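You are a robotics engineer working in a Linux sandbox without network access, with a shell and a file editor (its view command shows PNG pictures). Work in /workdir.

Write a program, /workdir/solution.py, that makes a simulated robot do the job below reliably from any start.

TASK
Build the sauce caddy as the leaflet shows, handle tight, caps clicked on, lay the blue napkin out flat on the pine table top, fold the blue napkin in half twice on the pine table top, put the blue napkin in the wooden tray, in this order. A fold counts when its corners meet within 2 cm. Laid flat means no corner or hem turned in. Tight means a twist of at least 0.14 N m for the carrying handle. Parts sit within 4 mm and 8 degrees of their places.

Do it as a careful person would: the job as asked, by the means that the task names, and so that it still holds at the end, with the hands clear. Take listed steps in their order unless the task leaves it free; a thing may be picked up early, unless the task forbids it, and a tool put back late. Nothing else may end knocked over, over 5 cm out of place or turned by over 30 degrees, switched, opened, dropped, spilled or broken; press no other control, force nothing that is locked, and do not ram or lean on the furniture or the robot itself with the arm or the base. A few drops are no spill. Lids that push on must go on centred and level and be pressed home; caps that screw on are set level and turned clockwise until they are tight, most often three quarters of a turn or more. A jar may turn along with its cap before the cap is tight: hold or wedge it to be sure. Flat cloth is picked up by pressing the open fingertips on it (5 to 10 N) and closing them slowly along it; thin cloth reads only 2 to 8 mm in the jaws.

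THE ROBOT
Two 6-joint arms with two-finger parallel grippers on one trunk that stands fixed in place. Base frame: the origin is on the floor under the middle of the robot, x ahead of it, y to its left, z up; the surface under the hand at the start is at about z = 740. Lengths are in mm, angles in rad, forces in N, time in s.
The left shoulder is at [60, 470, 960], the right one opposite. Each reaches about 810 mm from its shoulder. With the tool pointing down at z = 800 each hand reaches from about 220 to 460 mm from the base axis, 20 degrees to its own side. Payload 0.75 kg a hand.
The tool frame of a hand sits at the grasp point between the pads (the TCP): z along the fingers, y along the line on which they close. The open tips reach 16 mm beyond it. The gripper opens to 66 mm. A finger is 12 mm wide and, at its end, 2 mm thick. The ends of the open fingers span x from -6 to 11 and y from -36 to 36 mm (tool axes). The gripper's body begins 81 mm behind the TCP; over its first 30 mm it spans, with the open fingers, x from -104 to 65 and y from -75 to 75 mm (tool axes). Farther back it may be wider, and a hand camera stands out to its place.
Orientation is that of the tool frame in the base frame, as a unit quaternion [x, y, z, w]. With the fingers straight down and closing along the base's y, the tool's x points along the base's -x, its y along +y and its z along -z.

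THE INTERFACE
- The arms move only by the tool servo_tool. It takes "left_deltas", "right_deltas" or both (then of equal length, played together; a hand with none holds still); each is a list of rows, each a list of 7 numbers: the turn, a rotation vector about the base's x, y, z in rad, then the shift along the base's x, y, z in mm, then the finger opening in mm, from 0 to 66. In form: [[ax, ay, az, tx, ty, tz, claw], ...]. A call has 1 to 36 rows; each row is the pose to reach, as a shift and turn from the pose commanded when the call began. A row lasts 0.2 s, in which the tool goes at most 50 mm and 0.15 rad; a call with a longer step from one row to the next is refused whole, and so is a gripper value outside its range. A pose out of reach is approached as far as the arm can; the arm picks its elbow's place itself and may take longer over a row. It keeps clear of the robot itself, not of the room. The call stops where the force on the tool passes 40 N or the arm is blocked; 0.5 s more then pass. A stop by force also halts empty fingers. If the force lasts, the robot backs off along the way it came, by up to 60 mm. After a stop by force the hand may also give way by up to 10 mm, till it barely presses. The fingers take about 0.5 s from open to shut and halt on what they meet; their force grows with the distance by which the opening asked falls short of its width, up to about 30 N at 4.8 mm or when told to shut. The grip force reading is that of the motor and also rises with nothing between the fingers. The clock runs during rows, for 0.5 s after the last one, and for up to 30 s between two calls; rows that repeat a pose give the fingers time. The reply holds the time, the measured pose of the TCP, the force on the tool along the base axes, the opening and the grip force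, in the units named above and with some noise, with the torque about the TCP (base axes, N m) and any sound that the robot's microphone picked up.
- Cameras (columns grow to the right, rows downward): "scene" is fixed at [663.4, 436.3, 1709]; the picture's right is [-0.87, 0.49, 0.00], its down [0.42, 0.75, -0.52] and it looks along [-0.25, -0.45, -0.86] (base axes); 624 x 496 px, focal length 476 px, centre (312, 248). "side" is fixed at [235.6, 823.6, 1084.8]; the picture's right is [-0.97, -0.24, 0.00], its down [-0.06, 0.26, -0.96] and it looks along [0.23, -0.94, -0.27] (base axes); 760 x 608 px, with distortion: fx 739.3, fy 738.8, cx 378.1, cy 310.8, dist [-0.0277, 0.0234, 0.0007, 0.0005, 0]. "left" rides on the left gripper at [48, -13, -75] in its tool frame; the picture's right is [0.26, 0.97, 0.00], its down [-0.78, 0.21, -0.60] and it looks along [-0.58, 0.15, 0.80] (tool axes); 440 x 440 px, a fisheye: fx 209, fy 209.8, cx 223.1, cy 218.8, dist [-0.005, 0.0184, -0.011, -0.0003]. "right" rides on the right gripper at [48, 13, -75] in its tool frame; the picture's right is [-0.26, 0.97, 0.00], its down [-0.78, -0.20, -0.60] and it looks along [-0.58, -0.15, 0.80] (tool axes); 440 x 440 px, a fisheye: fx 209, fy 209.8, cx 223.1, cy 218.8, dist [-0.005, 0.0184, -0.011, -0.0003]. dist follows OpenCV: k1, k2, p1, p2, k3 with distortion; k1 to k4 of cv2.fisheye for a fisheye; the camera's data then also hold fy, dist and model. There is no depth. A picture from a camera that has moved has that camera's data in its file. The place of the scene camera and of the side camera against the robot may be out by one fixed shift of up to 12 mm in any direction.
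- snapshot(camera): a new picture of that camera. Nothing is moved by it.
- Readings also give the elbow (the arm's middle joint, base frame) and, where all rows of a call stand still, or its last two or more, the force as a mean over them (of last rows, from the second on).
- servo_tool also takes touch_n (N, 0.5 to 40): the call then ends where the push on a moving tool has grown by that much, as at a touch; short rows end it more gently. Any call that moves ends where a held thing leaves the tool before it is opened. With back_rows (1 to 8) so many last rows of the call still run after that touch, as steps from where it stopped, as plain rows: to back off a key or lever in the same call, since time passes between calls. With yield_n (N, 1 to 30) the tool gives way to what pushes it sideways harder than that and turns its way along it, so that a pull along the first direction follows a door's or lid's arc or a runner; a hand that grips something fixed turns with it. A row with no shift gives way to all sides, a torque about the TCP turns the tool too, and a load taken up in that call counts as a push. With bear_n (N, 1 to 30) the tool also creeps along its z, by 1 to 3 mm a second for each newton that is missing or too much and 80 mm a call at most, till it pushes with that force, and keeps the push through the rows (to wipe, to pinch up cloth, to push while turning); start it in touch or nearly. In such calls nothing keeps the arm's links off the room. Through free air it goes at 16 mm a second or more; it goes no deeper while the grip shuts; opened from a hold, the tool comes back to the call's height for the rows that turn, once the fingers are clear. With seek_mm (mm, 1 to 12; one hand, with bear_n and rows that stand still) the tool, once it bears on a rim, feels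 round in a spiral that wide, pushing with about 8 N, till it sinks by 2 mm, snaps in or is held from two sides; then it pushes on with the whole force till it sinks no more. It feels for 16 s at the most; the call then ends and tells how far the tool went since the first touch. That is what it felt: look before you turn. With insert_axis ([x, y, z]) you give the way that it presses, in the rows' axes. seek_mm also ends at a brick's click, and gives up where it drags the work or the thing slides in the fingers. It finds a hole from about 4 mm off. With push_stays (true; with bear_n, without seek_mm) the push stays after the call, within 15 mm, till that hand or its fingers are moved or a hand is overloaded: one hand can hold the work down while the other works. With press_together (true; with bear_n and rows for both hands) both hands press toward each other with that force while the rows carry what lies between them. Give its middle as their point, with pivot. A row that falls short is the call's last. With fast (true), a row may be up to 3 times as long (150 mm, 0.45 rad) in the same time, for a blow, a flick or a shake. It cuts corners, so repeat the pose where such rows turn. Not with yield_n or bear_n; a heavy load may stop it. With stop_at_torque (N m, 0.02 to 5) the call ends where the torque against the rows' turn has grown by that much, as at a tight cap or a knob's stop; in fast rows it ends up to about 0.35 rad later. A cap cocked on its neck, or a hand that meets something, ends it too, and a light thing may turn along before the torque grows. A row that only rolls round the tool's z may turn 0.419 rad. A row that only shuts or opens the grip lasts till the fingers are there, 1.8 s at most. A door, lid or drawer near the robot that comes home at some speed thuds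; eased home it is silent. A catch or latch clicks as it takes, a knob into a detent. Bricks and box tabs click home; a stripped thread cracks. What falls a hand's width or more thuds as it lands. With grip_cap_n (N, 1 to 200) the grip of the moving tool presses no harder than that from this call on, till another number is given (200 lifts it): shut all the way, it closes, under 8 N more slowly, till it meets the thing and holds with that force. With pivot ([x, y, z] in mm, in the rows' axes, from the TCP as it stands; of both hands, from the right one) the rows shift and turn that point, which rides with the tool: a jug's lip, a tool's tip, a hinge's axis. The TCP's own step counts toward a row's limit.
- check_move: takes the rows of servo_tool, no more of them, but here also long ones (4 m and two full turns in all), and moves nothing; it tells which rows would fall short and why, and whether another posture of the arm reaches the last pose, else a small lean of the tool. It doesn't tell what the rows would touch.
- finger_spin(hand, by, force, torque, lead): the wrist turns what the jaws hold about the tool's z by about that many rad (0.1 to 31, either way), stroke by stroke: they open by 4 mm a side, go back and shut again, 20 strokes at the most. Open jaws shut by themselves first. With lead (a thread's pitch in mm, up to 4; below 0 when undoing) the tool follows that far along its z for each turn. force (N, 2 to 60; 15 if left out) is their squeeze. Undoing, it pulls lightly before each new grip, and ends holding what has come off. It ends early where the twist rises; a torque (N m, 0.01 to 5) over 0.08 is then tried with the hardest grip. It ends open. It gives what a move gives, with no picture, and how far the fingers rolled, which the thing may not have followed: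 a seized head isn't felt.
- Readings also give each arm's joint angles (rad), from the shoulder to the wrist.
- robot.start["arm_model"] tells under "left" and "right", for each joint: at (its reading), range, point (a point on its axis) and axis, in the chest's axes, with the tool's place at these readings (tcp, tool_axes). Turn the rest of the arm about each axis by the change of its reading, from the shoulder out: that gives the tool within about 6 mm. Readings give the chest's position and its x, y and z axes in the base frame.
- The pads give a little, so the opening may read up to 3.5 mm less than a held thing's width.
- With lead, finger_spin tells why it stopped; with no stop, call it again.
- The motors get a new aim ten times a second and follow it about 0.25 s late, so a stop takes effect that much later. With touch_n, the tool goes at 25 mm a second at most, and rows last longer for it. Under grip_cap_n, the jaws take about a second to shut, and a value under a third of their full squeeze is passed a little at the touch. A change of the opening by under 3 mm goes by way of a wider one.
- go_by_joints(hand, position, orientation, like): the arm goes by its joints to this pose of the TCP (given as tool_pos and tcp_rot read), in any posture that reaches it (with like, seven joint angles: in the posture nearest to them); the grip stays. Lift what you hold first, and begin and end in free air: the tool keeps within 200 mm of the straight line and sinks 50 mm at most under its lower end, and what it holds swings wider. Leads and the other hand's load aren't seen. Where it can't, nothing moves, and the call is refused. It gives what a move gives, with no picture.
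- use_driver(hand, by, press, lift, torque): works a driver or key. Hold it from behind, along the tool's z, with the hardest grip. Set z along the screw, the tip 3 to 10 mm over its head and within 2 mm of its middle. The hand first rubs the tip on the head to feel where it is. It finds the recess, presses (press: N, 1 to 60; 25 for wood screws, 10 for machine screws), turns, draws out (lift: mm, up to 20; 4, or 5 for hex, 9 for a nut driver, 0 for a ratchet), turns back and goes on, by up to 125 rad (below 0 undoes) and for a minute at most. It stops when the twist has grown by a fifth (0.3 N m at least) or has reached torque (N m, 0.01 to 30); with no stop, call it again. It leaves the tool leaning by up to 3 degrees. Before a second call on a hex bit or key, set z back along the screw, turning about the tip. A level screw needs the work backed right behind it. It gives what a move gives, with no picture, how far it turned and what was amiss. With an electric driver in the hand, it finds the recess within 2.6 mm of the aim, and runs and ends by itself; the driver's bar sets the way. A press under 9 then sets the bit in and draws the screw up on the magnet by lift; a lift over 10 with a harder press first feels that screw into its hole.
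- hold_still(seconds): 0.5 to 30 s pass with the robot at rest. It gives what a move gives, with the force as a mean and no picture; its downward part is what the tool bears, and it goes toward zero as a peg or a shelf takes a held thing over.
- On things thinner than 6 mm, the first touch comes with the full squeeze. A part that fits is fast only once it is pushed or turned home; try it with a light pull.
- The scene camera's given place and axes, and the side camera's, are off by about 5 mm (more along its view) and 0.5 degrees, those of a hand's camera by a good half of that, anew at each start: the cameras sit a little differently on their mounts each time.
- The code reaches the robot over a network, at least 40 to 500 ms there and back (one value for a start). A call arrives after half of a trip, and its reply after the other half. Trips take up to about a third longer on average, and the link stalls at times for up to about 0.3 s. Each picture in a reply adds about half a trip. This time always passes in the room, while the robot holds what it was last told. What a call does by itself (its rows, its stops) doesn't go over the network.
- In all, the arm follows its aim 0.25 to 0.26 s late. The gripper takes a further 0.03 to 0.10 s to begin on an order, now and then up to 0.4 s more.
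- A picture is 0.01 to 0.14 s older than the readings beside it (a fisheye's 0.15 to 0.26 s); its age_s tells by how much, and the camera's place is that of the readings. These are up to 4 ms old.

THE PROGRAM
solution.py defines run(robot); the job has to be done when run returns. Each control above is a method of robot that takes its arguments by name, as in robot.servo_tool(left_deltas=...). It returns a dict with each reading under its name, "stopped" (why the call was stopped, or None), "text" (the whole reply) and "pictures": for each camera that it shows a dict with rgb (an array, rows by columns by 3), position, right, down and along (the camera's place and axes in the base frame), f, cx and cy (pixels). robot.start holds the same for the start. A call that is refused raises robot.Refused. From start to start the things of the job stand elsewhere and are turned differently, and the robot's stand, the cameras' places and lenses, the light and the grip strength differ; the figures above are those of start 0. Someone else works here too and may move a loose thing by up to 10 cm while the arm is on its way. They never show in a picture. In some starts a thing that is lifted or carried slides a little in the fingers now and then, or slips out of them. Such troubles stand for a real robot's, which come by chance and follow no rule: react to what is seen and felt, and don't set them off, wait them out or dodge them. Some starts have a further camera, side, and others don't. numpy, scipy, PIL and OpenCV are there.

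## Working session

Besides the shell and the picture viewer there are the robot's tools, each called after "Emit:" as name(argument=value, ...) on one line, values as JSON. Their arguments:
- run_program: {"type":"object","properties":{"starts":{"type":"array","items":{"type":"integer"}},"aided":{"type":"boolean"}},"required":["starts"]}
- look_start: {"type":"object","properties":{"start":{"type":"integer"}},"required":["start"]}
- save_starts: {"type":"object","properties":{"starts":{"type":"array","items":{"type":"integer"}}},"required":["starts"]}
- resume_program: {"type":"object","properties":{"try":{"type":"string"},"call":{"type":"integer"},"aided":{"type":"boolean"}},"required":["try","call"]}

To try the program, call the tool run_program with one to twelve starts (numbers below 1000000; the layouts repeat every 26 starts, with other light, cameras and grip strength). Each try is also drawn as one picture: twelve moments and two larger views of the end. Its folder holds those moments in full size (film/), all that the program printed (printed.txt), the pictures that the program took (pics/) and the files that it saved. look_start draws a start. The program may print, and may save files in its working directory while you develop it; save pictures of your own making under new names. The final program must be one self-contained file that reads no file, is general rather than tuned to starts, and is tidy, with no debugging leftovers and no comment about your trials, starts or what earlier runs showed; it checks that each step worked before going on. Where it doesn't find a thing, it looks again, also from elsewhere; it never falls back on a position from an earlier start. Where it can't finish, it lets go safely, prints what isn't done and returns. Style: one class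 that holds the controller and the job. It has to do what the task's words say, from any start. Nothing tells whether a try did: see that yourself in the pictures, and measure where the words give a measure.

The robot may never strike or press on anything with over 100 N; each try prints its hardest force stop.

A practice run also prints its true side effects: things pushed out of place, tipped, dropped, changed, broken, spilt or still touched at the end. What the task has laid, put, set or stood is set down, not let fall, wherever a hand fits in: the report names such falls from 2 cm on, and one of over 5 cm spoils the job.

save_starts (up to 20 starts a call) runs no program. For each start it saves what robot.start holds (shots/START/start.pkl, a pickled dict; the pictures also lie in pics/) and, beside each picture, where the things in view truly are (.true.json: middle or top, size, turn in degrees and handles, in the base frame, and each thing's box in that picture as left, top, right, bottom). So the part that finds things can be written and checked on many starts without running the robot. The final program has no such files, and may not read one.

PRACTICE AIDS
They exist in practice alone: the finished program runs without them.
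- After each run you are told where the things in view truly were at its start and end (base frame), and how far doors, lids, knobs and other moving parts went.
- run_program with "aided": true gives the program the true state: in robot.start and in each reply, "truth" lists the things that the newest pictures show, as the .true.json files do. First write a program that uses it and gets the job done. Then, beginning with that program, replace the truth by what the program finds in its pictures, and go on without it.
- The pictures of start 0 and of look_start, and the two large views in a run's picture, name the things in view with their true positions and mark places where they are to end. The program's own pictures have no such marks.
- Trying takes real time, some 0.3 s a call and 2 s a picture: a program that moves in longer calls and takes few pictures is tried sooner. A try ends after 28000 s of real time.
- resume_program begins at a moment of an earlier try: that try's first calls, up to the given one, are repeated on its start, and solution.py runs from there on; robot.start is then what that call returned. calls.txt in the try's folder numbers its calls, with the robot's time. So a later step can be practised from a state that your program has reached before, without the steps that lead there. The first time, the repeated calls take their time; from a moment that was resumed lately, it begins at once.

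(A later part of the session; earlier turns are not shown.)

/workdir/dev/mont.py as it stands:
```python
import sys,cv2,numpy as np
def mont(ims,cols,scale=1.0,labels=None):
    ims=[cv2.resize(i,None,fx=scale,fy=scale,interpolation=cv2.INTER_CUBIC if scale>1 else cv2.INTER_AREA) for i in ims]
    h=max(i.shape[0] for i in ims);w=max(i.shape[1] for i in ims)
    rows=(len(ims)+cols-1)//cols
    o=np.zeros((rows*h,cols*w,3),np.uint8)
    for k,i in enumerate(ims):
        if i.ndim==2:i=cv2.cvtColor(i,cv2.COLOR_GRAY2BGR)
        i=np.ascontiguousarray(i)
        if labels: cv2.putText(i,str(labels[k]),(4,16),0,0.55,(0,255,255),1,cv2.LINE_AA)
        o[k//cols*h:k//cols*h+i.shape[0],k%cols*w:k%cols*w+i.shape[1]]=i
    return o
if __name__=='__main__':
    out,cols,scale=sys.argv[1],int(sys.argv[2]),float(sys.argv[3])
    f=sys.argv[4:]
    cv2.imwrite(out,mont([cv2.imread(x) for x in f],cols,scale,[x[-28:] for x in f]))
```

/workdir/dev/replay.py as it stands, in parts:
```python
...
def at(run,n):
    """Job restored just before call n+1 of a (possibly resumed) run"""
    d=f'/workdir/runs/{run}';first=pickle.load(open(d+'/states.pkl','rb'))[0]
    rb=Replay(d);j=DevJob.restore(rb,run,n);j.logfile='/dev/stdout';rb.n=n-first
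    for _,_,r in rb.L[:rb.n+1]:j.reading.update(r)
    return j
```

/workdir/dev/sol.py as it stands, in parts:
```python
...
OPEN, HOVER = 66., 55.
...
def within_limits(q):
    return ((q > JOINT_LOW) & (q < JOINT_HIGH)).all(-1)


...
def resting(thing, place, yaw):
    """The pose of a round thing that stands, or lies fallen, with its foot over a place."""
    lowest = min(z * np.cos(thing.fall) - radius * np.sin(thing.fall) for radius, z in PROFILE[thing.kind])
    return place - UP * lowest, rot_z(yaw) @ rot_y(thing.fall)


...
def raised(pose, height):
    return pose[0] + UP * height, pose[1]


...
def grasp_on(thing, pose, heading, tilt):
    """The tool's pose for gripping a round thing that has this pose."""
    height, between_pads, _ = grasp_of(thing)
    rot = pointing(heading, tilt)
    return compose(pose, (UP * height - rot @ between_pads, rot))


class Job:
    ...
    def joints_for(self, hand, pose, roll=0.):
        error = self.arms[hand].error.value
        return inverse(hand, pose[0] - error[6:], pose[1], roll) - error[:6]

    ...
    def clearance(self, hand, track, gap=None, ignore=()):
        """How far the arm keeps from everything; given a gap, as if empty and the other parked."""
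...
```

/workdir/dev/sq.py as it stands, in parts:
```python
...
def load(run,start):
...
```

```bash
cd /workdir/dev; python3 - <<'E'
import pickle,numpy as np,cv2
from scipy.spatial.transform import Rotation as R
f=open('/workdir/runs/098_start79/rec.pkl','rb');ims=[]
for i in range(88):
    n,k,r=pickle.load(f)
    if 54<=i<=87:
        d=np.round(k['left_deltas'][-1][3:6],1) if 'left_deltas' in k else ''
        print(i,n,d,r['left_tool_pos'],(R.from_quat(r['left_tcp_rot']).as_matrix()[:2,2]*57.3).round(1),np.round(r['left_joint angles'],2),r['left_ft_force'])
        if i in(61,69,71): ims.append(cv2.resize(cv2.imdecode(r['pictures']['left']['rgb'],1)[100:320,110:330,::-1],None,fx=2,fy=2,interpolation=cv2.INTER_CUBIC))
cv2.imwrite('v/a.png',np.hstack(ims))
E
grep -h "= lower" /workdir/runs/098_start*/log.txt | awk '{if($5>4)print}' | wc -l; grep -n "def grasp_on" -A16 sol.py; grep -n "def grasp_of" -A14 sol.py; grep -n "def resting" -A10 sol.py;grep -n "def best_grasp" -B22 -A30 sol.py; grep -n "def settle" -A22 sol.py
```

```text
54 servo_tool [  51.5 -112.2   16.3] [384.6, 6.0, 948.3] [ 1.  -2.3] [ 0.96  0.81  0.    0.67  0.01  1.61 -1.28] [-4.2, 5.1, -0.8]
7
878:def grasp_on(thing, pose, heading, tilt):
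879-    """The tool's pose for gripping a round thing that has this pose."""
880-    height, between_pads, _ = grasp_of(thing)
881-    rot = pointing(heading, tilt)
882-    return compose(pose, (UP * height - rot @ between_pads, rot))
883-
884-
885-class Job:
886-    """Controls the robot and does the job. A step that can't be done raises RuntimeError."""
887-
888-    def __init__(self, robot):
889-        self.robot = robot
890-        self.reading = dict(robot.start)
891-        self.snaps = self.steps_done = 0
892-        self.things = {}
893-        self.heap = np.zeros((0, 3))
894-        self.bench = self.napkin = None
874:def grasp_of(thing):
875-    return (FALLEN_GRASP if thing.fall else GRASP)[thing.kind]
876-
877-
878-def grasp_on(thing, pose, heading, tilt):
879-    """The tool's pose for gripping a round thing that has this pose."""
880-    height, between_pads, _ = grasp_of(thing)
881-    rot = pointing(heading, tilt)
882-    return compose(pose, (UP * height - rot @ between_pads, rot))
883-
884-
885-class Job:
886-    """Controls the robot and does the job. A step that can't be done raises RuntimeError."""
887-
888-    def __init__(self, robot):
311:def resting(thing, place, yaw):
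312-    """The pose of a round thing that stands, or lies fallen, with its foot over a place."""
313-    lowest = min(z * np.cos(thing.fall) - radius * np.sin(thing.fall) for radius, z in PROFILE[thing.kind])
314-    return place - UP * lowest, rot_z(yaw) @ rot_y(thing.fall)
315-
316-
317-def template(thing):
318-    """Points within and just outside a thing's outline; x faces the camera if it stands and is round."""
319-    kind = thing.kind
320-    if thing.fall:
321-        radii, heights = np.transpose(PROFILE[kind][4 if kind == 'handle' else 0:])
1414-            self.follow({hand: self.way_to(hand, pose)}, speed, rest=2)
1415-            if norm(self.tool(hand)[0] - pose[0]) < 30:
1416-                return
1417-        raise RuntimeError(f'the {hand} arm does not get to where it is sent')
1418-
1419-    def way_to(self, hand, pose):
1420-        """A track to a pose in free air that keeps clear of everything."""
1421-        ways = []
1422-        for z in (0, 880, 920, 960, 1000, 1050, 1100, 1160):
1423-            track = self.line(hand, [self.overhead(hand, self.tool(hand), z)])
1424-            top = self.joints_for(hand, self.overhead(hand, pose, z))
1425-            track += list(np.linspace(track[-1], top, 30)) + self.line(hand, [pose], top)
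1426-            room = self.clearance(hand, track)
1427-            ways.append((min(room[12:44].min(), 30), -z, track))
1428-            if ways[-1][0] == 30:
1429-                break
1430-        return max(ways)[2]
1431-
1432-    def park(self, hand):
1433-        if norm(self.tool(hand)[0] - self.rest_pose(hand)[0]) > 40:
1434-            self.travel(hand, self.rest_pose(hand))
1435-
1436:    def best_grasp(self, hand, thing, pose, tilt, gap, ignore=()):
1437-        """The cost and heading of the best grasp at this tilt, were the thing at this pose."""
1438-        headings = bearing((pose[0] - SHOULDER[hand]) @ pose[1]) * (pose[1][2, 2] > .9) + np.arange(24) * np.pi / 12
1439-        cost = self.awkwardness(hand, [grasp_on(thing, pose, heading, tilt) for heading in headings],
1440-                                gap, HOVER, [thing, *ignore])
1441-        return cost.min(), headings[cost.argmin()]
1442-
1443-    def grasp_costs(self, hand, thing, pose, play, tilts=TILTS):
1444-        gap = min(OPEN, grasp_of(thing)[2] + play)
1445-        return np.array([self.best_grasp(hand, thing, pose, tilt, gap, self.mates(thing, pose))[0]
1446-                         + (.5 if tilt >= 0 else 1.5) * abs(tilt) for tilt in tilts])
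1447-
1448-    def mates(self, thing, pose):
1449-        """The part that the thing is joined to, if the pose is its seat."""
1450-        return [thing.base] if norm(pose[0] - self.seat(thing)[0]) < 1 else []
1451-
1452-    def viewpoint(self, target, places):
1453-        """The hand and pose, with the camera at one of the places, from which to see a point best."""
1454-        options = []
1455-        for hand in self.empty_hands():
1456-            poses, penalties = [], []
1457-            for place, heading, tilt in product(places, np.arange(12) * np.pi / 6, (0, .35, .7)):
1458-                rot = pointing(heading, tilt)
1459-                ray = unit(target - place) @ rot
1460-                off_axis = np.arccos(ray[2])
1461-                if off_axis < .3 or (off_axis < .75 and -.3 < ray[0] < .05):
1462-                    poses.append((place - rot @ self.cameras[hand].mount[0], rot))
1463-                    penalties.append(off_axis + 2 * abs(ray[0] + .07) + norm(target - place) / 300
1464-                                     + norm(place - self.tool(hand)[0]) / 1500)
1465-            if poses:
1466-                cost = self.awkwardness(hand, [raised(pose, -20) for pose in poses], OPEN, 20) + penalties
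1023:    def settle(self, hand, pose, tolerance=1.5, tries=4):
1024-        """Moves to a pose, and on until the soft arm has really got there."""
1025-        for _ in range(tries):
1026-            pos, rot = self.tool(hand)
1027-            if (norm((pose[0] - pos) * (1, 1, .4)) < tolerance
1028-                    and norm(turn_vector(pose[1] @ rot.T)) < .015 * tolerance):
1029-                return True
1030-            if self.move(hand, pose, speed=.5, rest=1)['stopped']:
1031-                break
1032-        return False
1033-
1034-    def empty_hands(self):
1035-        return [hand for hand in HANDS if self.arms[hand].gap > 0]
1036-
1037-    def rest_pose(self, hand):
1038-        return np.array([290., 600. * SIDE[hand], 1060.]), pointing(.3 * SIDE[hand])
1039-
1040-    # ------------------------------------------------------------ seeing
1041-
1042-    @staticmethod
1043-    def camera_pose(picture):
1044-        left, _, right = np.linalg.svd(np.transpose([picture[k] for k in ('right', 'down', 'along')]))
1045-        return np.array(picture['position'], float), left @ right
Traceback (most recent call last):
  File "<stdin>", line 8, in <module>
KeyError: 'left_tool_pos'
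```

View /workdir/dev/v/a.png

```text
The path /workdir/dev/v/a.png does not exist. Please provide a valid path.
```

```bash
cd /workdir/dev; mkdir -p v; python3 - <<'E'
import pickle,numpy as np,cv2
from scipy.spatial.transform import Rotation as R
f=open('/workdir/runs/098_start79/rec.pkl','rb');ims=[]
for i in range(88):
    n,k,r=pickle.load(f)
    if 54<=i<=87:
        d=np.round(k['left_deltas'][-1][3:6],1) if 'left_deltas' in k else ''
        if n!='snapshot':print(i,d,r['left_tool_pos'],(R.from_quat(r['left_tcp_rot']).as_matrix()[:2,2]*57.3).round(1),(np.array(r['left_tool_pos'])+R.from_quat(r['left_tcp_rot']).as_matrix()[:,2]*125).round(1),np.round(r['left_joint angles'],2),r['left_ft_force'])
        if i in(61,69,71): ims.append(cv2.resize(cv2.imdecode(r['pictures']['left']['rgb'],1)[60:280,110:330,::-1],None,fx=2,fy=2,interpolation=cv2.INTER_CUBIC))
cv2.imwrite('v/a.png',np.hstack(ims))
E
grep -H "= lower" /workdir/runs/09[5-8]_start*/log.txt | awk '{if($5>4)print}' ; grep -n "def awkwardness" -A28 sol.py; grep -n "def clearance" -A32 sol.py; grep -n "GRASP\|^FALLS\|^PROFILE" -A1 sol.py | head -30; grep -n "    def move" -A22 sol.py;  grep -n "    def send" -A45 sol.py; cat replay.py
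```

```text
54 [  51.5 -112.2   16.3] [384.6, 6.0, 948.3] [ 1.  -2.3] [386.8   0.9 823.4] [ 0.96  0.81  0.    0.67  0.01  1.61 -1.28] [-4.2, 5.1, -0.8]
56 [ -0.8   1.1 -20.9] [383.5, 7.1, 916.4] [ 1.1 -0.9] [385.8   5.2 791.4] [ 0.96  0.82  0.    0.77 -0.01  1.53 -1.28] [3.1, -3.5, -0.3]
57 [-0.1  0.6  9.1] [382.0, 8.2, 916.8] [ 0.7 -0.7] [383.6   6.7 791.8] [ 0.96  0.82  0.    0.77 -0.    1.54 -1.27] [1.0, -1.4, -3.3]
58 [ 4.5 -3.2 10.8] [385.4, 4.4, 928.5] [ 2.1 -2.4] [389.9  -0.9 803.7] [ 0.96  0.8   0.    0.76 -0.01  1.52 -1.27] [0.9, -1.3, -2.0]
59 [ -4.2   6.6 -22. ] [382.8, 8.8, 927.7] [ 1.1 -1.2] [385.2   6.1 802.8] [ 0.96  0.8   0.    0.76 -0.    1.55 -1.27] [0.8, -1.0, 0.7]
60 [ 2.1 -3.1 -4.6] [384.9, 5.9, 924.7] [ 1.7 -1.9] [388.5   1.8 799.8] [ 0.96  0.81  0.    0.77 -0.    1.52 -1.27] [0.3, 0.0, 0.3]
62 [-1.4  1.2 -8.9] [383.3, 7.5, 912.0] [ 1.2 -1.4] [386.    4.3 787.1] [ 0.96  0.81  0.    0.8  -0.    1.5  -1.27] [2.5, -2.4, 5.5]
63 [ 1.5 -0.9  8.3] [383.5, 7.5, 919.6] [ 1.1 -1.4] [385.8   4.4 794.7] [ 0.96  0.81  0.    0.78 -0.    1.53 -1.28] [-4.3, 5.4, -2.2]
64 [-0.4  0.7 -4.6] [384.3, 8.2, 913.2] [ 1.3 -1.1] [387.2   5.7 788.3] [ 0.96  0.81  0.    0.79 -0.01  1.51 -1.27] [-0.5, -0.1, -0.6]
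65 [-0.7 -2.8 15. ] [384.2, 7.5, 917.8] [ 1.3 -1.4] [387.1   4.5 792.9] [ 0.96  0.81  0.    0.78 -0.    1.52 -1.27] [-1.6, 1.9, -2.7]
66 [ -1.5   1.1 -32.1] [383.4, 7.4, 913.5] [ 1.1 -1.9] [385.7   3.2 788.6] [ 0.96  0.8   0.    0.81  0.    1.49 -1.27] [-3.6, 5.2, -2.0]
67 [  0.6   0.  -11.6] [383.0, 6.4, 913.8] [ 1.6 -1.8] [386.5   2.6 788.9] [ 0.96  0.8   0.    0.81 -0.01  1.49 -1.27] [-3.7, 6.1, -1.9]
68 [ 1.9  1.3 38.7] [385.7, 6.3, 938.0] [ 1.3 -1.6] [388.4   2.8 813.1] [ 0.96  0.82  0.    0.7  -0.    1.59 -1.8 ] [3.1, -5.2, -1.1]
70 [ -1.3  -0.5 -15.5] [384.7, 6.3, 922.8] [ 1.  -2.5] [386.8   0.8 797.9] [ 0.96  0.8   0.    0.78  0.01  1.52 -1.8 ] [5.8, -6.7, -1.0]
72 [ 0.1  0.3 -7.4] [385.8, 7.5, 915.4] [ 1.6 -2.6] [389.2   1.8 790.6] [ 0.96  0.79  0.    0.82  0.    1.47 -1.81] [5.2, -7.3, 0.1]
73 [-2.3 -2.6 -4. ] [384.4, 6.1, 918.6] [ 1.3 -2.9] [ 3.871e+02 -2.000e-01  7.938e+02] [ 0.96  0.79  0.    0.82  0.01  1.48 -1.8 ] [2.1, -3.0, -0.4]
74 [  0.    2.3 -10.6] [383.8, 7.3, 912.0] [ 1.3 -2.5] [386.7   1.7 787.2] [ 0.96  0.79  0.    0.84  0.    1.46 -1.8 ] [3.6, -4.4, 5.6]
75 [ 1.2 -1.8  8. ] [385.0, 5.9, 923.2] [ 1.7 -2.8] [ 3.887e+02 -2.000e-01  7.984e+02] [ 0.96  0.79  0.    0.8   0.    1.49 -1.8 ] [-3.0, 5.1, -1.4]
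76 [ -1.2   1.7 -12.3] [383.2, 6.1, 911.3] [ 1.1 -2.8] [385.7  -0.  786.5] [ 0.96  0.79  0.    0.84  0.01  1.46 -1.8 ] [1.7, -1.3, 0.2]
77 [3.1 0.3 8.7] [385.0, 6.9, 920.2] [ 1.6 -2.7] [388.5   1.  795.4] [ 0.96  0.79  0.    0.81  0.    1.49 -1.8 ] [-4.3, 6.1, -1.8]
78 [ -2.1  -0.  -23.2] [384.5, 8.3, 912.0] [ 1.2 -2.6] [387.1   2.7 787.2] [ 0.96  0.79  0.    0.84  0.01  1.46 -1.8 ] [-3.2, 5.2, -2.1]
79 [ -0.8  -2.3 -10.5] [385.8, 7.0, 911.9] [ 1.4 -2.9] [3.888e+02 7.000e-01 7.871e+02] [ 0.96  0.79  0.    0.83  0.01  1.46 -1.8 ] [2.7, -3.9, 7.0]
80 [0. 0. 0.] [374.0, 0.6, 911.3] [ 1.8 -3.4] [378.   -6.8 786.6] [ 0.98  0.78  0.    0.87  0.01  1.43 -1.78] [-1.2, 1.8, 0.8]
81 [10.1  7.7 40.7] [382.7, 8.2, 936.5] [ 0.7 -1.4] [384.3   5.2 811.5] [0.96 0.81 0.   0.72 0.   1.59 0.03] [5.1, -7.1, 0.1]
83 [ -1.4  -3.8 -16.4] [383.8, 6.1, 919.8] [ 3.7 -5.2] [391.9  -5.1 795.6] [ 0.96  0.73  0.    0.92 -0.    1.37  0.04] [4.2, -6.4, -1.4]
85 [-1.5 -0.3 -6.6] [381.4, 6.0, 913.8] [ 5.1 -5.7] [392.5  -6.5 789.9] [ 0.97  0.71  0.    0.99 -0.02  1.32  0.05] [3.4, -5.9, -0.5]
86 [  0.9   0.7 -25.9] [382.0, 5.1, 912.0] [ 5.7 -6.4] [394.5  -8.9 788.4] [ 0.97  0.7   0.    1.01 -0.02  1.28  0.05] [-0.5, 0.5, -0.5]
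87 [0. 0. 0.] [396.7, 16.7, 898.9] [ 5.2 -6.4] [408.1   2.7 775.2] [ 0.93  0.71  0.    1.04 -0.01  1.25  0.01] [2.5, -3.6, 6.0]
/workdir/runs/095_start112/log.txt:49 t110 = lower 4.43 gaps 65.9 28.2
/workdir/runs/095_start112/log.txt:64 t141 = lower 4.51 gaps 65.9 30.2
/workdir/runs/095_start138/log.txt:46 t98 = lower 4.62 gaps 66.0 28.4
/workdir/runs/095_start138/log.txt:62 t128 = lower 4.34 gaps 66.0 30.2
/workdir/runs/095_start164/log.txt:46 t96 = lower 4.75 gaps 66.1 28.3
/workdir/runs/095_start164/log.txt:64 t128 = lower 5.25 gaps 66.1 30.3
/workdir/runs/095_start190/log.txt:47 t101 = lower 4.89 gaps 65.8 28.1
/workdir/runs/095_start190/log.txt:63 t132 = lower 4.94 gaps 65.8 30.2
/workdir/runs/095_start216/log.txt:46 t105 = lower 4.53 gaps 65.9 28.1
/workdir/runs/095_start242/log.txt:66 t159 = lower 4.57 gaps 65.8 28.8
/workdir/runs/095_start268/log.txt:46 t100 = lower 4.77 gaps 65.9 28.6
/workdir/runs/095_start268/log.txt:64 t133 = lower 4.24 gaps 65.9 30.2
/workdir/runs/095_start294/log.txt:48 t104 = lower 4.95 gaps 65.9 29.0
/workdir/runs/095_start294/log.txt:66 t138 = lower 5.42 gaps 65.9 30.2
/workdir/runs/095_start34/log.txt:46 t100 = lower 4.78 gaps 66.2 28.4
/workdir/runs/095_start34/log.txt:64 t133 = lower 5.73 gaps 66.2 30.1
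/workdir/runs/095_start60/log.txt:46 t102 = lower 4.76 gaps 66.3 28.5
/workdir/runs/095_start8/log.txt:46 t97 = lower 4.29 gaps 66.1 28.6
/workdir/runs/095_start8/log.txt:63 t128 = lower 4.78 gaps 66.1 30.3
/workdir/runs/095_start86/log.txt:46 t110 = lower 4.82 gaps 66.1 28.8
/workdir/runs/095_start86/log.txt:61 t143 = lower 7.64 gaps 66.1 30.4
/workdir/runs/096_start112/log.txt:47 t104 = lower 4.77 gaps 65.9 28.4
/workdir/runs/096_start112/log.txt:62 t136 = lower 4.73 gaps 65.9 30.0
/workdir/runs/096_start138/log.txt:46 t96 = lower 4.10 gaps 65.9 28.8
/workdir/runs/096_start138/log.txt:62 t126 = lower 4.24 gaps 65.9 30.4
/workdir/runs/096_start164/log.txt:46 t93 = lower 4.84 gaps 66.1 28.6
/workdir/runs/096_start164/log.txt:62 t123 = lower 4.87 gaps 66.1 30.4
/workdir/runs/096_start190/log.txt:49 t99 = lower 4.62 gaps 65.8 28.6
/workdir/runs/096_start190/log.txt:66 t131 = lower 5.15 gaps 65.8 30.3
/workdir/runs/096_start216/log.txt:46 t102 = lower 4.36 gaps 65.9 28.6
/workdir/runs/096_start242/log.txt:46 t113 = lower 4.43 gaps 65.8 27.3
/workdir/runs/096_start242/log.txt:62 t150 = lower 6.50 gaps 65.8 30.5
/workdir/runs/096_start268/log.txt:67 t135 = lower 4.26 gaps 65.9 29.5
/workdir/runs/096_start294/log.txt:47 t99 = lower 5.24 gaps 65.9 28.8
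/workdir/runs/096_start294/log.txt:64 t131 = lower 6.37 gaps 65.9 30.4
/workdir/runs/096_start34/log.txt:46 t97 = lower 4.84 gaps 66.2 28.5
/workdir/runs/096_start34/log.txt:61 t126 = lower 5.32 gaps 66.2 30.3
/workdir/runs/096_start60/log.txt:46 t100 = lower 4.88 gaps 66.3 28.3
/workdir/runs/096_start60/log.txt:61 t130 = lower 4.04 gaps 66.3 30.2
/workdir/runs/096_start8/log.txt:46 t94 = lower 4.32 gaps 66.1 28.4
/workdir/runs/096_start8/log.txt:65 t128 = lower 4.64 gaps 66.1 30.3
/workdir/runs/096_start86/log.txt:46 t108 = lower 4.71 gaps 66.1 28.2
/workdir/runs/096_start86/log.txt:63 t143 = lower 4.69 gaps 66.1 30.3
/workdir/runs/097_start58/log.txt:235 t534 = lower 4.73 gaps 43.5 66.0
/workdir/runs/097_start69/log.txt:192 t408 = lower 6.39 gaps 23.0 66.1
/workdir/runs/097_start72/log.txt:172 t398 = lower 8.99 gaps 48.7 44.0
/workdir/runs/098_start103/log.txt:65 t121 = lower 9.62 gaps 28.7 50.5
/workdir/runs/098_start79/log.txt:67 t130 = lower 11.93 gaps 28.9 50.6
/workdir/runs/098_start79/log.txt:79 t145 = lower 10.40 gaps 28.9 50.6
/workdir/runs/098_start79/log.txt:86 t164 = lower 12.50 gaps 28.8 50.6
/workdir/runs/098_start79/log.txt:167 t358 = lower 4.97 gaps 6.6 65.9
/workdir/runs/098_start81/log.txt:233 t534 = lower 4.86 gaps 30.2 65.9
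/workdir/runs/098_start83/log.txt:65 t131 = lower 10.82 gaps 28.5 50.6
1387:    def awkwardness(self, hand, poses, gap, headroom=0., ignore=()):
1388-        """A cost for each pose, which is come at from above; infinite where it can't be taken."""
1389-        joints = np.array([[self.joints_for(hand, raised(pose, height))
1390-                            for height in np.linspace(0, headroom, 3 if headroom else 1)]
1391-                           for pose in poses])
1392-        cost = np.full(len(poses), np.inf)
1393-        fine = within_limits(joints).all(1)
1394-        if fine.any():
1395-            q = joints[fine]
1396-            room = self.clearance(hand, q.reshape(-1, 6), gap, ignore).reshape(len(q), -1).min(1)
1397-            cost[fine] = (np.where(room > 1, 4 * np.exp(-room.clip(0) / 8), np.inf)
1398-                          + 1.5 * ramp(q[:, :, 2].min(1), 1.1, .5) ** 2 + 1.5 * ramp(abs(q[:, 0, 4]), .6, 0) ** 2
1399-                          + ramp(q[:, 0, 1], 1.1, 1.2) + .3 * q[:, 0, 3] ** 2 + .04 * q[:, 0, 5] ** 2)
1400-        return cost
1401-
1402-    def overhead(self, hand, pose, z):
1403-        """The pose raised to a height, and drawn in as far as the arm's reach demands."""
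1404-        pos = at_height(pose[0], max(z, pose[0][2]))
1405-        least_bend = JOINT_LOW[2] - .05 + .4 * ramp(pos[2] - pose[0][2], 60, 120)
1406-        for _ in range(20):
1407-            if self.joints_for(hand, (pos, pose[1]))[2] > least_bend:
1408-                break
1409-            pos = pos + 12 * unit((SHOULDER[hand] - pos) * (1, 1, 0))
1410-        return pos, pose[1]
1411-
1412-    def travel(self, hand, pose, speed=1.):
1413-        for _ in range(4):
1414-            self.follow({hand: self.way_to(hand, pose)}, speed, rest=2)
1415-            if norm(self.tool(hand)[0] - pose[0]) < 30:
1354:    def clearance(self, hand, track, gap=None, ignore=()):
1355-        """How far the arm keeps from everything; given a gap, as if empty and the other parked."""
1356-        centres, radii = self.arm_spheres(hand, track, gap)
1357-        room = centres[..., 2] - TABLE + np.where(radii < 8, 30, 0)
1358-        room = np.minimum(room, norm((centres - SHOULDER[hand])[..., :2]) - 90
1359-                          + 3 * np.maximum(centres[..., 2] - SHOULDER[hand][2], 0))
1360-        room = np.minimum(room, block_distance(centres[..., ::2] - STAND))
1361-        skipped = [thing.name for thing in (*ignore, *self.carried(hand))]
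1362-        for thing in self.things.values():
1363-            if thing.pos is not None and thing.name not in skipped:
1364-                room = np.minimum(room, distance_to(thing, centres))
1365-        if len(self.heap):
1366-            room = np.minimum(room, KDTree(self.heap).query(centres, distance_upper_bound=120)[0] - 4)
1367-        if gap is None:
1368-            others, sizes = self.arm_spheres(OTHER[hand], [self.joints(OTHER[hand])])
1369-            for centre, size in zip(others[0][sizes > 10], sizes[sizes > 10]):
1370-                room = np.minimum(room, norm(centres - centre) - size - 10)
1371-        return (room - radii).min(1)
1372-
1373-    def apart(self, tracks):
1374-        """How far the arms keep from each other on tracks that they follow together."""
1375-        if len(tracks) < 2:
1376-            return np.inf
1377-        (a, size_a), (b, size_b) = [self.arm_spheres(hand, track[::-2], OPEN) for hand, track in tracks.items()]
1378-        return (norm(a[:, :, None] - b[:, None]) - size_a[:, None] - size_b).min()
1379-
1380-    def swing_to(self, poses, **options):
1381-        """Swings one arm or both to their poses, on a way as wide as keeps them apart."""
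1382-        direct = {hand: self.swing(hand, pose) for hand, pose in poses.items()}
1383-        bow = np.outer(np.sin(np.linspace(0, np.pi, 25)).clip(0) ** .7, np.eye(6)[0])
1384-        choices = [{hand: list(track - width * bow) for hand, track in direct.items()} for width in (0, .1, .2, .3)]
1385-        self.follow(max(choices, key=lambda tracks: min(round(self.apart(tracks), 0), 40)), **options)
1386-
46:PROFILE = {
47-    'bottle': [(20.5, 0), (22.5, 2), (22.5, 72), (12, 83), (12, 93.5), (10.5, 95)],
--
55:GRASP = {'bottle': (90., (3, 0, 11), 24.), 'cap': (8., (3, 0, 11), 32.),
56-         'salt': (62., (3, 0, 9), 45.), 'handle': (128., (0, 0, 4), 30.)}
--
58:FALLS = {'bottle': [1.571], 'cap': [1.571, 2.2], 'salt': [1.571], 'handle': [1.546]}
59:FALLEN_GRASP = {'bottle': (58., (3, 0, 6), 45.), 'cap': (8., (3, 0, 9), 32.),
60-                'salt': (56., (3, 0, 6), 45.), 'handle': (75., (3, 0, 7), 12.)}
--
875:    return (FALLEN_GRASP if thing.fall else GRASP)[thing.kind]
876-
1020:    def move(self, hand, *poses, **options):
1021-        return self.follow({hand: self.line(hand, poses)}, **options)
1022-
1023-    def settle(self, hand, pose, tolerance=1.5, tries=4):
1024-        """Moves to a pose, and on until the soft arm has really got there."""
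1025-        for _ in range(tries):
1026-            pos, rot = self.tool(hand)
1027-            if (norm((pose[0] - pos) * (1, 1, .4)) < tolerance
1028-                    and norm(turn_vector(pose[1] @ rot.T)) < .015 * tolerance):
1029-                return True
1030-            if self.move(hand, pose, speed=.5, rest=1)['stopped']:
1031-                break
1032-        return False
1033-
1034-    def empty_hands(self):
1035-        return [hand for hand in HANDS if self.arms[hand].gap > 0]
1036-
1037-    def rest_pose(self, hand):
1038-        return np.array([290., 600. * SIDE[hand], 1060.]), pointing(.3 * SIDE[hand])
1039-
1040-    # ------------------------------------------------------------ seeing
1041-
1042-    @staticmethod
938:    def send(self, steps, **options):
939-        """Plays (shift, turn) steps, counted from the present command, in calls of legal size."""
940-        still = (np.zeros(3), np.eye(3))
941-        rows = {hand: [still] for hand in steps}
942-        for row in zip(*steps.values()):
943-            count = 1 + int(max(max(norm(pos - done[-1][0]) / 49.5,
944-                                    norm(turn_vector(rot @ done[-1][1].T)) / .148)
945-                                for (pos, rot), done in zip(row, rows.values())))
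946-            for step, done in zip(row, rows.values()):
947-                done += between(done[-1], step, count)
948-        for first in range(0, max(map(len, rows.values())) - 1, 36):
949-            reply = self.call('servo_tool', **options, **{
950-                hand + '_deltas': [np.r_[turn_vector(rot @ done[first][1].T), pos - done[first][0],
951-                                         self.arms[hand].gap].tolist()
952-                                   for pos, rot in done[first + 1:first + 37]]
953-                for hand, done in rows.items()})
954-            if reply['stopped'] or 'out of reach' in reply['text']:
955-                return {**reply, 'stopped': reply['stopped'] or 'out of reach'}
956-        return reply
957-
958-    def stay(self, hands, rows, **options):
959-        return self.send({hand: [(np.zeros(3), np.eye(3))] * rows for hand in hands}, **options)
960-
961-    def grip(self, hand, gap, **options):
962-        self.arms[hand].gap = gap
963-        return self.stay([hand], 4, **options)
964-
965-    def slide_fingers(self, hands, gap, drifts=None, **options):
966-        """Opens or shuts the fingers slowly; for each mm that they shut, a hand turns and shifts by its drift."""
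967-        for _ in range(4):
968-            count = int(max(abs(gap - self.gap(hand)) for hand in hands) / 4) + 2
969-            rows = {}
970-            for hand in hands:
971-                gaps = np.clip([*np.linspace(self.gap(hand), gap, count), gap, gap], 0, OPEN)
972-                moves = np.outer(gaps[0] - gaps[1:], drifts[hand] if drifts else np.zeros(6))
973-                rows[hand + '_deltas'] = np.c_[moves, gaps[:-1]].tolist()
974-                self.arms[hand].gap = gap
975-            reply = self.call('servo_tool', **rows, **options)
976-            if not reply['stopped'] and all(abs(self.gap(hand) - gap) < 10 for hand in hands):
977-                break
978-
979-    def follow(self, tracks, speed=1., rest=0, **options):
980-        """Moves along tracks of joint angles, leading each joint by the lag that weight and friction cause."""
981-        poses = [[forward(hand, q) for q in track] for hand, track in tracks.items()]
982-        lengths = np.max([[max(norm(b[0] - a[0]) / 36, norm(turn_vector(b[1] @ a[1].T)) / .11)
983-                           for a, b in zip(way, way[1:])] for way in poses], 0)
import pickle,sys,os,glob,time
os.environ.setdefault('OMP_NUM_THREADS','1');os.environ.setdefault('OPENBLAS_NUM_THREADS','1')
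from sol import *
import sol
from mont import mont
cv2.setNumThreads(1)
exec(open('/workdir/dev/hooks.py').read())
def records(run):
    f=open(f'{run}/rec.pkl','rb');L=[]
    while True:
        try:L.append(pickle.load(f))
        except Exception:return L
def dec(r): return {**r,'pictures':{c:{**p,'rgb':cv2.imdecode(p['rgb'],1)} for c,p in r['pictures'].items()}}
class End(BaseException):pass
class Replay:
    class Refused(Exception):pass
    def __init__(s,run,stop=None): s.L=records(run);s.start=dec(s.L[0][2]);s.n=0;s.stop=stop
    def __getattr__(s,name):
        def f(**k):
            s.n+=1
            if s.n>=len(s.L) or s.L[s.n][0]!=name or (s.stop and s.n>s.stop): raise End(s.n,name)
            return dec(s.L[s.n][2])
        return f
def rundir(s,n=None): return sorted(glob.glob(f'/workdir/runs/{"%03d"%n if n else "*"}_start{s}'))[-1]
def mk(run,stop=None,log='/dev/null'):
    j=DevJob(Replay(run,stop));j.logfile=log;return j
COL=dict(red=(0,0,255),green=(0,255,0),yellow=(0,255,255),blue=(255,0,0),brown=(0,70,140),white=(255,255,255),dark=(120,0,120),pine=(90,110,110))
def paint(v): return np.clip(sum(v.maps[k][...,None]/255*np.array(c) for k,c in COL.items()),0,255).astype(np.uint8)
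def dots(im,uv,sc,col,r=7):
    for u in np.reshape(uv,(-1,2)):
        if np.abs(u).max()<2000:cv2.circle(im,tuple((((u+.5)*sc-.5)*8).astype(int).tolist()),r,col,-1,cv2.LINE_AA,3)
def show(v,things=(),sc=1,sight=(),mask=True):
    im=cv2.resize(v.smooth[...,::-1],None,fx=sc,fy=sc,interpolation=cv2.INTER_CUBIC)
    if mask:cv2.drawContours(im,cv2.findContours(cv2.resize(v.free,None,fx=sc,fy=sc,interpolation=0),cv2.RETR_LIST,1)[0],-1,(160,0,160),1)
    for t in things:
        if t.pos is None:continue
        P=template('leaflet')[0] if t.kind=='leaflet' else np.vstack([e[0] for e in outlines(t,(v.pos-t.pos)@t.rot)])
        dots(im,project(v,P@t.rot.T+t.pos),sc,(255,255,0))
    for s in sight:
        if s.view is v:dots(im,s.pixels,sc,(0,0,255))
    return im
def at(run,n):
    """Job restored just before call n+1 of a (possibly resumed) run"""
    d=f'/workdir/runs/{run}';first=pickle.load(open(d+'/states.pkl','rb'))[0]
    rb=Replay(d);j=DevJob.restore(rb,run,n);j.logfile='/dev/stdout';rb.n=n-first
    for _,_,r in rb.L[:rb.n+1]:j.reading.update(r)
    return j
```

View /workdir/dev/v/a.png

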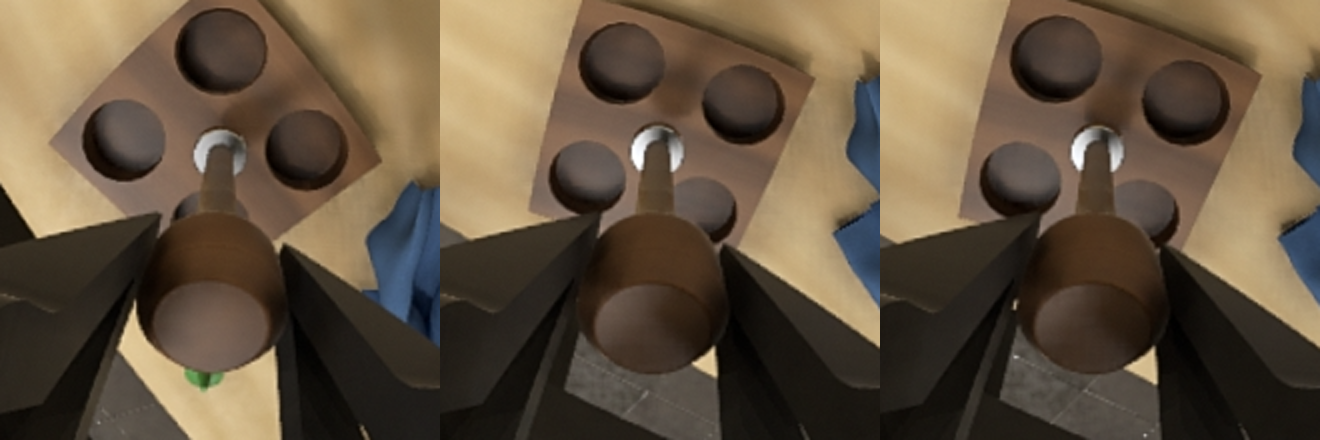

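```bash
cd /workdir/dev; sed -n '/    def follow(/,/    def move/p' sol.py; sed -n '/    def arm_spheres/,/    def clearance/p' sol.py; grep -n "^HOVER\|^JOINT_" sol.py; cat ed.py; timeout 100 python3 - <<'E'
from replay import *
j=at('098_start98',171);t=j.things['salt'];t.fall=1.571;t.pos,t.rot=resting(t,np.array([708.1,-229.2,740]),np.arctan2(54.7,-17))
for tilt in np.r_[np.arange(.6,2.6,.2),-np.arange(.6,2.6,.2)]:
    out=[]
    for h in np.arange(48)*np.pi/24:
        p=grasp_on(t,(t.pos,t.rot),h,tilt)
        q=np.array([j.joints_for('right',raised(p,z)) for z in (0,HOVER/2,HOVER)])
        w=within_limits(q)
        if w[0] and p[1][2,2]<-.2: out.append((round(j.clearance('right',q[:1],66.,[t])[0],1),int(w.sum()),round(h,2),round(np.arccos(-p[1][2,2]),2)))
    print(round(tilt,1),np.array(sorted(out)[::-1][:3]).tolist())
E
```

```text
    def follow(self, tracks, speed=1., rest=0, **options):
        """Moves along tracks of joint angles, leading each joint by the lag that weight and friction cause."""
        poses = [[forward(hand, q) for q in track] for hand, track in tracks.items()]
        lengths = np.max([[max(norm(b[0] - a[0]) / 36, norm(turn_vector(b[1] @ a[1].T)) / .11)
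                           for a, b in zip(way, way[1:])] for way in poses], 0)
        marks = np.r_[0, np.cumsum(lengths + 1e-6)]
        time = np.linspace(0, 1, int(marks[-1] / speed) + 3)[1:]
        eased = marks[-1] * (time - .1 * np.sin(2 * np.pi * time) - .025 * np.sin(4 * np.pi * time))
        steps, before = {}, {}
        for hand, track in tracks.items():
            arm = self.arms[hand]
            before[hand], last, steps[hand] = arm.slack, track[0], []
            start = forward(hand, last - sag(last) + arm.slack * arm.play)
            for q in np.transpose([np.interp(eased, marks, joint) for joint in np.transpose(track)]):
                arm.slack = np.clip(arm.slack + (q - last) / .0015, -1, 1)
                pos, rot = forward(hand, q - sag(q) + arm.slack * arm.play)
                steps[hand].append((pos - start[0], rot @ start[1].T))
                last = q
            steps[hand] += steps[hand][-1:] * rest
        reply = self.send(steps, **options)
        if not (reply['stopped'] or options) and marks[-1] < 5:
            for hand, track in tracks.items():
                arm = self.arms[hand]
                reversal = (arm.slack - before[hand]) * (abs(track[-1] - track[0]) > .02)
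                short = np.clip(track[-1] - self.joints(hand), -.012, .012)
                arm.play = np.clip(arm.play + .07 * reversal * short, 0, .022)
        return reply

    def line(self, hand, poses, start=None, calm=False):
        """The track that leads straight from pose to pose; if calm, a straight wrist doesn't spin round."""
        track = [self.joints(hand) if start is None else start]
        for a, b in zip([self.tool(hand, track[0]), *poses], poses):
            for pose in between(a, b, 12):
                q = self.joints_for(hand, pose, 0. if calm else track[-1][3])
                track.append(q + np.array([0, 0, 0, -1, 0, 1]) * q[3] * calm * ramp(abs(q[4]), .16, .07))
        return track

    def swing(self, hand, pose):
        """The track on which all joints turn evenly to a pose."""
        return list(np.linspace(self.joints(hand), self.joints_for(hand, pose), 25))

    def move(self, hand, *poses, **options):
    def arm_spheres(self, hand, track, gap=None):
        """Spheres that cover the arm and its load, for each set of joint angles."""
        arm = self.arms[hand]
        body = hand_spheres(hand, self.gap(hand) if gap is None else gap)
        for thing in self.carried(hand) if gap is None else ():
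            pos, rot = compose(invert(self.tool(hand)), (thing.pos, thing.rot))
            spheres = thing_spheres(thing)
            body = np.vstack([body, np.c_[spheres[:, :3] @ rot.T + pos, spheres[:, 3]]])
        centres = []
        for q in track:
            elbow, wrist, rot = arm_frames(hand, q + arm.error.value[:6])
            centres.append(np.vstack([(body[:, :3] + UP * HAND_LENGTH) @ rot.T + wrist,
                                      np.linspace(elbow, wrist, 6)]))
        return np.array(centres) + arm.error.value[6:], np.r_[body[:, 3], [48] * 6]

    def clearance(self, hand, track, gap=None, ignore=()):
31:JOINT_LOW = np.array([-2.9, -1.7, 0.52, -2.9, -1.7, -2.9])
32:JOINT_HIGH = np.array([2.9, 1.205, 2.9, 2.9, 2.08, 2.9])
import glob
def rep(a,b,n=1):
    fs=[f for f in glob.glob('/workdir/src/*.py') if a in open(f).read()]
    assert len(fs)==1,(fs,a[:80]);s=open(fs[0]).read();assert n==0 or s.count(a)==n,(s.count(a),a[:80])
    open(fs[0],'w').write(s.replace(a,b))
def span(a,z,b):
    """replace from the start of a up to (not including) z"""
    fs=[f for f in glob.glob('/workdir/src/*.py') if a in open(f).read()]
    assert len(fs)==1,(fs,a[:80]);s=open(fs[0]).read();assert s.count(a)==1,a
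    i=s.index(a);k=len(s) if z is None else s.index(z,i+len(a))
    open(fs[0],'w').write(s[:i]+b+s[k:])
def fn(b):
    """replace the function or method of the same name"""
    import re
    m=re.search(r'^( *)def (\w+)\(',b,re.M);ind,name=m.groups();a=f'\n{ind}def {name}('
    fs=[f for f in glob.glob('/workdir/src/*.py') if a in open(f).read()];assert len(fs)==1,(fs,name)
    s=open(fs[0]).read();i=s.index(a)+1
    e=re.search(r'\n\n+(?= {0,%d}\S)|\n*\Z'%len(ind),s[i:])
    open(fs[0],'w').write(s[:i]+b.strip('\n')+s[i+e.start():])
0.6 []
0.8 []
1.0 []
1.2 [[-8.6, 3.0, 5.37, 0.97], [-15.1, 3.0, 5.24, 1.09], [-21.1, 3.0, 5.11, 1.21]]
1.4 [[8.6, 3.0, 5.63, 0.67], [1.2, 3.0, 5.5, 0.8], [-6.0, 3.0, 5.37, 0.93]]
1.6 [[10.4, 3.0, 5.63, 0.66], [2.8, 3.0, 5.5, 0.79], [-4.6, 3.0, 5.37, 0.92]]
1.8 [[8.3, 3.0, 5.63, 0.69], [0.9, 3.0, 5.5, 0.81], [-6.3, 3.0, 5.37, 0.94]]
2.0 [[5.2, 3.0, 5.63, 0.76], [-1.9, 3.0, 5.5, 0.87], [-15.2, 3.0, 5.24, 1.1]]
2.2 [[-17.7, 2.0, 5.24, 1.15], [-23.4, 3.0, 5.11, 1.26]]
2.4 []
-0.6 []
-0.8 []
-1.0 []
-1.2 [[-7.9, 3.0, 2.23, 0.97], [-20.7, 3.0, 1.96, 1.21]]
-1.4 [[9.0, 3.0, 2.49, 0.67], [1.6, 3.0, 2.36, 0.8], [-5.7, 3.0, 2.23, 0.93]]
-1.6 [[10.4, 3.0, 2.49, 0.66], [2.8, 3.0, 2.36, 0.79], [-4.7, 3.0, 2.23, 0.92]]
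-1.8 [[7.8, 3.0, 2.49, 0.69], [0.4, 3.0, 2.36, 0.81], [-6.7, 3.0, 2.23, 0.94]]
-2.0 [[4.2, 3.0, 2.49, 0.76], [-2.8, 3.0, 2.36, 0.87], [-9.4, 3.0, 2.23, 0.98]]
-2.2 []
-2.4 []
```

```bash
cd /workdir/dev; cp -r ../src src_bak25; for s in 88 80 81 83 85 87 89 93 101 103; do echo "== $s"; grep -h "UNTIDY\|STEP\|BUILT\|= lay_flat\|left the tool" ../runs/098_start$s/log.txt | cut -c1-75 | awk '{$1="";printf "%s |",$0}' | sed 's/UNTIDY/U/g;s/STEP //g;s/servo_tool//g;s/stopped in row//g'; echo; done; ls ../runs/098_start93; grep -B12 -A6 "free_hands" ../runs/098_start103/log.txt | sed -n 1,40p | cut -c1-200
```

```text
== 88
 t555 BUILT | t690 <  {'bear_n': 8} STOP ['right hand out of reach, appro | t896 fold_across | t972 U 22.3 0.19 | t972 U 22.3 0.19 [291. 123. 284. 123.] | t1402 fold_across | t1474 U 5.0 0.04 | t1474 U 5.0 0.04 [293. 141. 287. 143.] | t1474 fold_along | t1558 U 25.4 0.37 | t1741 fold_across | t1808 U 8.6 0.03 | t1808 U 8.6 0.03 [295. 146. 288. 141.] | t1808 fold_along | t1910 U 9.3 0.03 | t1910 U 9.3 0.03 [144. 147. 143. 143.] | t1910 draw_into_tray | t1963 U 8.3 153.0 | t1980 U 7.9 153.0 |
== 80
 t585 BUILT | t741 fold_across | t813 U 7.0 0.03 | t813 U 7.0 0.03 [295. 147. 288. 144.] | t813 fold_along | t914 U 8.6 0.11 | t914 U 8.6 0.11 [143. 147. 136. 143.] | t914 draw_into_tray | t977 U 7.0 151.0 | t996 U 4.9 149.0 |
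== 81
 t678 BUILT | t933 fold_across | t1019 U 6.1 0.04 | t1019 U 6.1 0.04 [293. 140. 294. 144.] | t1019 fold_along | t1140 U 11.4 0.2 | t1207 U 9.6 0.05 [147. 148. 145. 153.] | t1207 draw_into_tray | t1265 U 9.3 154.0 | t1285 U 10.4 155.0 |
== 83
 t584 BUILT | t741 <  {} STOP [' 12 (right hand): the held | t1642 fold_across | t1726 U 9.8 0.04 | t1726 U 9.8 0.04 [299. 143. 287. 142.] | t1726 fold_along | t1832 U 17.5 0.3 | t1894 U 17.1 0.11 [147. 151. 151. 148.] | t1894 draw_into_tray | t1948 U 7.3 152.0 | t1968 U 7.2 152.0 |
== 85
 t625 BUILT | t978 fold_across | t1065 U 8.3 0.03 | t1065 U 8.3 0.03 [297. 140. 289. 144.] | t1065 fold_along | t1176 U 4.4 0.13 | t1176 U 4.4 0.13 [141. 141. 142. 145.] | t1176 draw_into_tray | t1233 U 15.0 150.0 | t1253 U 15.1 150.0 |
== 87
 t588 BUILT | t826 fold_across | t912 U 9.0 0.03 | t912 U 9.0 0.03 [142. 292. 142. 293.] | t912 fold_along | t1031 U 20.0 0.62 | t1098 U 16.7 0.51 [147. 152. 155. 136.] | t1448 <  {'bear_n': 8} STOP ['left hand out of reach, appro | t1549 fold_across | t1636 U 5.2 0.05 | t1636 U 5.2 0.05 [291. 141. 287. 140.] | t1636 fold_along | t1750 U 6.4 0.04 | t1750 U 6.4 0.04 [142. 144. 143. 146.] | t1750 draw_into_tray | t1808 U 11.3 155.0 | t1826 U 9.8 154.0 |
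== 89
 t692 BUILT | t837 <  {} STOP [' 4 (right hand): the held t | t1199 fold_across | t1275 U 5.2 0.03 | t1275 U 5.2 0.03 [294. 140. 290. 141.] | t1275 fold_along | t1379 U 8.2 0.06 | t1379 U 8.2 0.06 [143. 150. 146. 142.] | t1379 draw_into_tray | t1433 U 13.2 154.0 | t1452 U 11.6 155.0 |
== 93
 t539 BUILT | t771 fold_across | t854 U 9.4 0.04 | t854 U 9.4 0.04 [296. 138. 290. 143.] | t854 fold_along | t963 U 8.3 0.43 | t1030 U 9.7 0.44 [141. 147. 144. 141.] | t1412 fold_across | t1493 U 8.3 0.04 | t1493 U 8.3 0.04 [297. 138. 286. 147.] | t1493 fold_along | t1639 U 13.5 0.33 | t1707 U 8.0 0.1 [147. 150. 137. 143.] | t1707 draw_into_tray | t1762 U 9.9 155.0 | t1781 U 10.2 155.0 |
== 101
 t551 BUILT | t787 fold_across | t894 U 6.3 0.02 | t894 U 6.3 0.02 [293. 143. 294. 139.] | t894 fold_along | t998 U 8.2 0.11 | t998 U 8.2 0.11 [146. 146. 149. 142.] | t998 draw_into_tray | t1056 U 7.9 149.0 | t1073 U 7.7 150.0 |
== 103
 t632 BUILT | t795 <  {} STOP [' 20 (left hand): the held t | t1039 fold_across | t1117 U 6.8 0.02 | t1117 U 6.8 0.02 [296. 142. 289. 141.] | t1117 fold_along | t1221 U 13.6 0.35 | t1282 U 14.1 0.07 [146. 148. 154. 146.] | t1282 draw_into_tray | t1338 U 6.6 150.0 | t1355 U 6.0 150.0 |
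calls.txt
film
film.png
log.txt
pics
printed.txt
rec.pkl
solution.py
states.pkl
top_0253.png
top_0274.png
top_0305.png
top_0328.png
top_0340.png
top_0353.png
top_0384.png
top_0396.png
top_0430.png
top_0456.png
top_0460.png
top_0480.png
top_0503.png
top_0553.png
top_0573.png
top_0599.png
top_0610.png
top_0622.png
top_0657.png
top_0669.png
top_0719.png
top_0746.png
top_0767.png
top_0777.png
193 t418 = route (left,1.45,None) gaps 47.1 65.8
193 t418 > pick (left,yellow bottle,1.45)
195 t425   measure yellow bottle [620.7 -44.6 740. ] d [-0.7  1.4  0. ] axis [0. 0.] share 0.34 
196 t427   settle 1 [0.2 0.1 1. ] [-0.3  0.3 -0.1]
197 t427   measure yellow bottle [620.6 -44.5 740. ] d [-0.2  0.1 -0. ] axis [ 0. -0.] share 0.57 
198 t429   settle 1 [ 0.4 -0.2  0.3] [-0.   0.2  0.1]
201 t432   measure yellow bottle [617.7 -40.3 780.8] d [ 0.8 -0.2 -0.6] axis [ 0.8 -1.3] share 0.75 
201 t432 = pick True gaps 23.1 65.8
202 t440   < servo_tool {}  ['left hand out of reach, approached as far as the arm can: row 33 (row 33: joint 5 at its end (1 is at the shoulder); short by 8.0 mm and 0.035 rad)']
203 t441   < servo_tool {}  ['left hand out of reach, approached as far as the arm can: row 2 (row 2: joint 5 at its end (1 is at the shoulder); short by 13.0 mm and 0.052 rad)']
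204 t442   < servo_tool {}  ['left hand out of reach, approached as far as the arm can: row 2 (row 2: joint 5 at its end (1 is at the shoulder); short by 12.0 mm and 0.052 rad)']
205 t443   < servo_tool {}  ['left hand out of reach, approached as far as the arm can: row 1 (row 1: joint 5 at its end (1 is at the shoulder); short by 3.0 mm and 0.017 rad)']
205 t443 > free_hands ()
205 t443 > set_down (left,[305.4, 373.1, 740.0])
208 t459   measure yellow bottle [296.  370.  777.1] d [-0.2 -0.3 -0. ] axis [1.6 0.4] share 0.80 
209 t460   settle 1 [-0.5  1.4  0.3] [ 0.   0.1 -0. ]
209 t460 > lower (left,[305.4, 373.1, 740.0])
210 t462 = lower 0.40 gaps 23.1 65.8
212 t466 > give_up_hold ()
--
303 t622   settle 4 [ 1.  -0.   0.5] [-0.2 -0.2  0.2]
303 t622 > lower (left,[332.8, 487.1, 834.0])
304 t624 = lower 0.06 gaps 30.8 65.8
305 t626   < servo_tool {'bear_n': 18}  ['heard: snap']
305 t626   press (18, 8) {} moved [ 2.6  0.5 -5.6] F [-2.9, 1.2, 21.3] gap 30.7 load-seat [ 3.6  0.2 -3.6]
306 t628   < servo_tool {'bear_n': 1}  ['heard: pop']
306 t628   press (1, 8) {} moved [-3.9 -0.4  0.1] F [0.9, 0.1, 2.5] gap 30.7 load-seat [-0.7 -0.1 -3.4]
306 t628 > seated (left,red cap)
307 t630   < servo_tool {}  ['heard: snap']
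309 t632   measure caddy [382.8 476.4 740. ] d [ 0.1 -0.4  0. ] axis [-0. -0.] share 0.81 
309 t632 = seated True gaps 54.5 65.8
309 t632 BUILT
309 t632 > free_hands ()
309 t632 > give_up_hold ()
314 t639   measure tray [ 463.2 -464.9  740. ] d [0. 1. 0.] axis [ 0. -0.] share 0.81 
314 t639 NAP view
314 t639    area 121 [(419, -160, 94, 4), (520, -109, 104, 6), (477, 26, 67, 15), (389, -76, 152, 22), (369, -114, 104, 6)]
314 t639 FLAW 202.79875980497712 [120. 163. 216.  49.] [ 1.  0. 38.  1.] 0.16188246295897527
314 t639 PAIR 0.56 [[478.0, 26.0], [370.0, -115.0]] 4.85352321246005
--
```

```bash
cd /workdir/dev; timeout 60 python3 tv.py 098 300 3 88 80 81 83 85 87 89 93 101 103; cat tv.py
```

```text
"""tv.py run size n [starts]: last n top views per start"""
import sys,glob,cv2,numpy as np
sz=int(sys.argv[2]);n=int(sys.argv[3]);rows=[]
for d in sorted(glob.glob(f'/workdir/runs/{int(sys.argv[1]):03d}_start*'),key=lambda d:int(d.split('start')[1])):
    s=d.split('start')[1]
    if sys.argv[4:] and s not in sys.argv[4:]:continue
    T=[cv2.resize(cv2.imread(f)[30:-30,30:-30],(sz,sz),interpolation=cv2.INTER_AREA) for f in sorted(glob.glob(d+'/top_*.png'))][-n:]
    T+=[0*T[0]]*(n-len(T));r=np.hstack(T);cv2.putText(r,s,(2,12),0,.45,(0,0,200));rows.append(r)
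cv2.imwrite('/workdir/v/a.png',np.vstack(rows))
```

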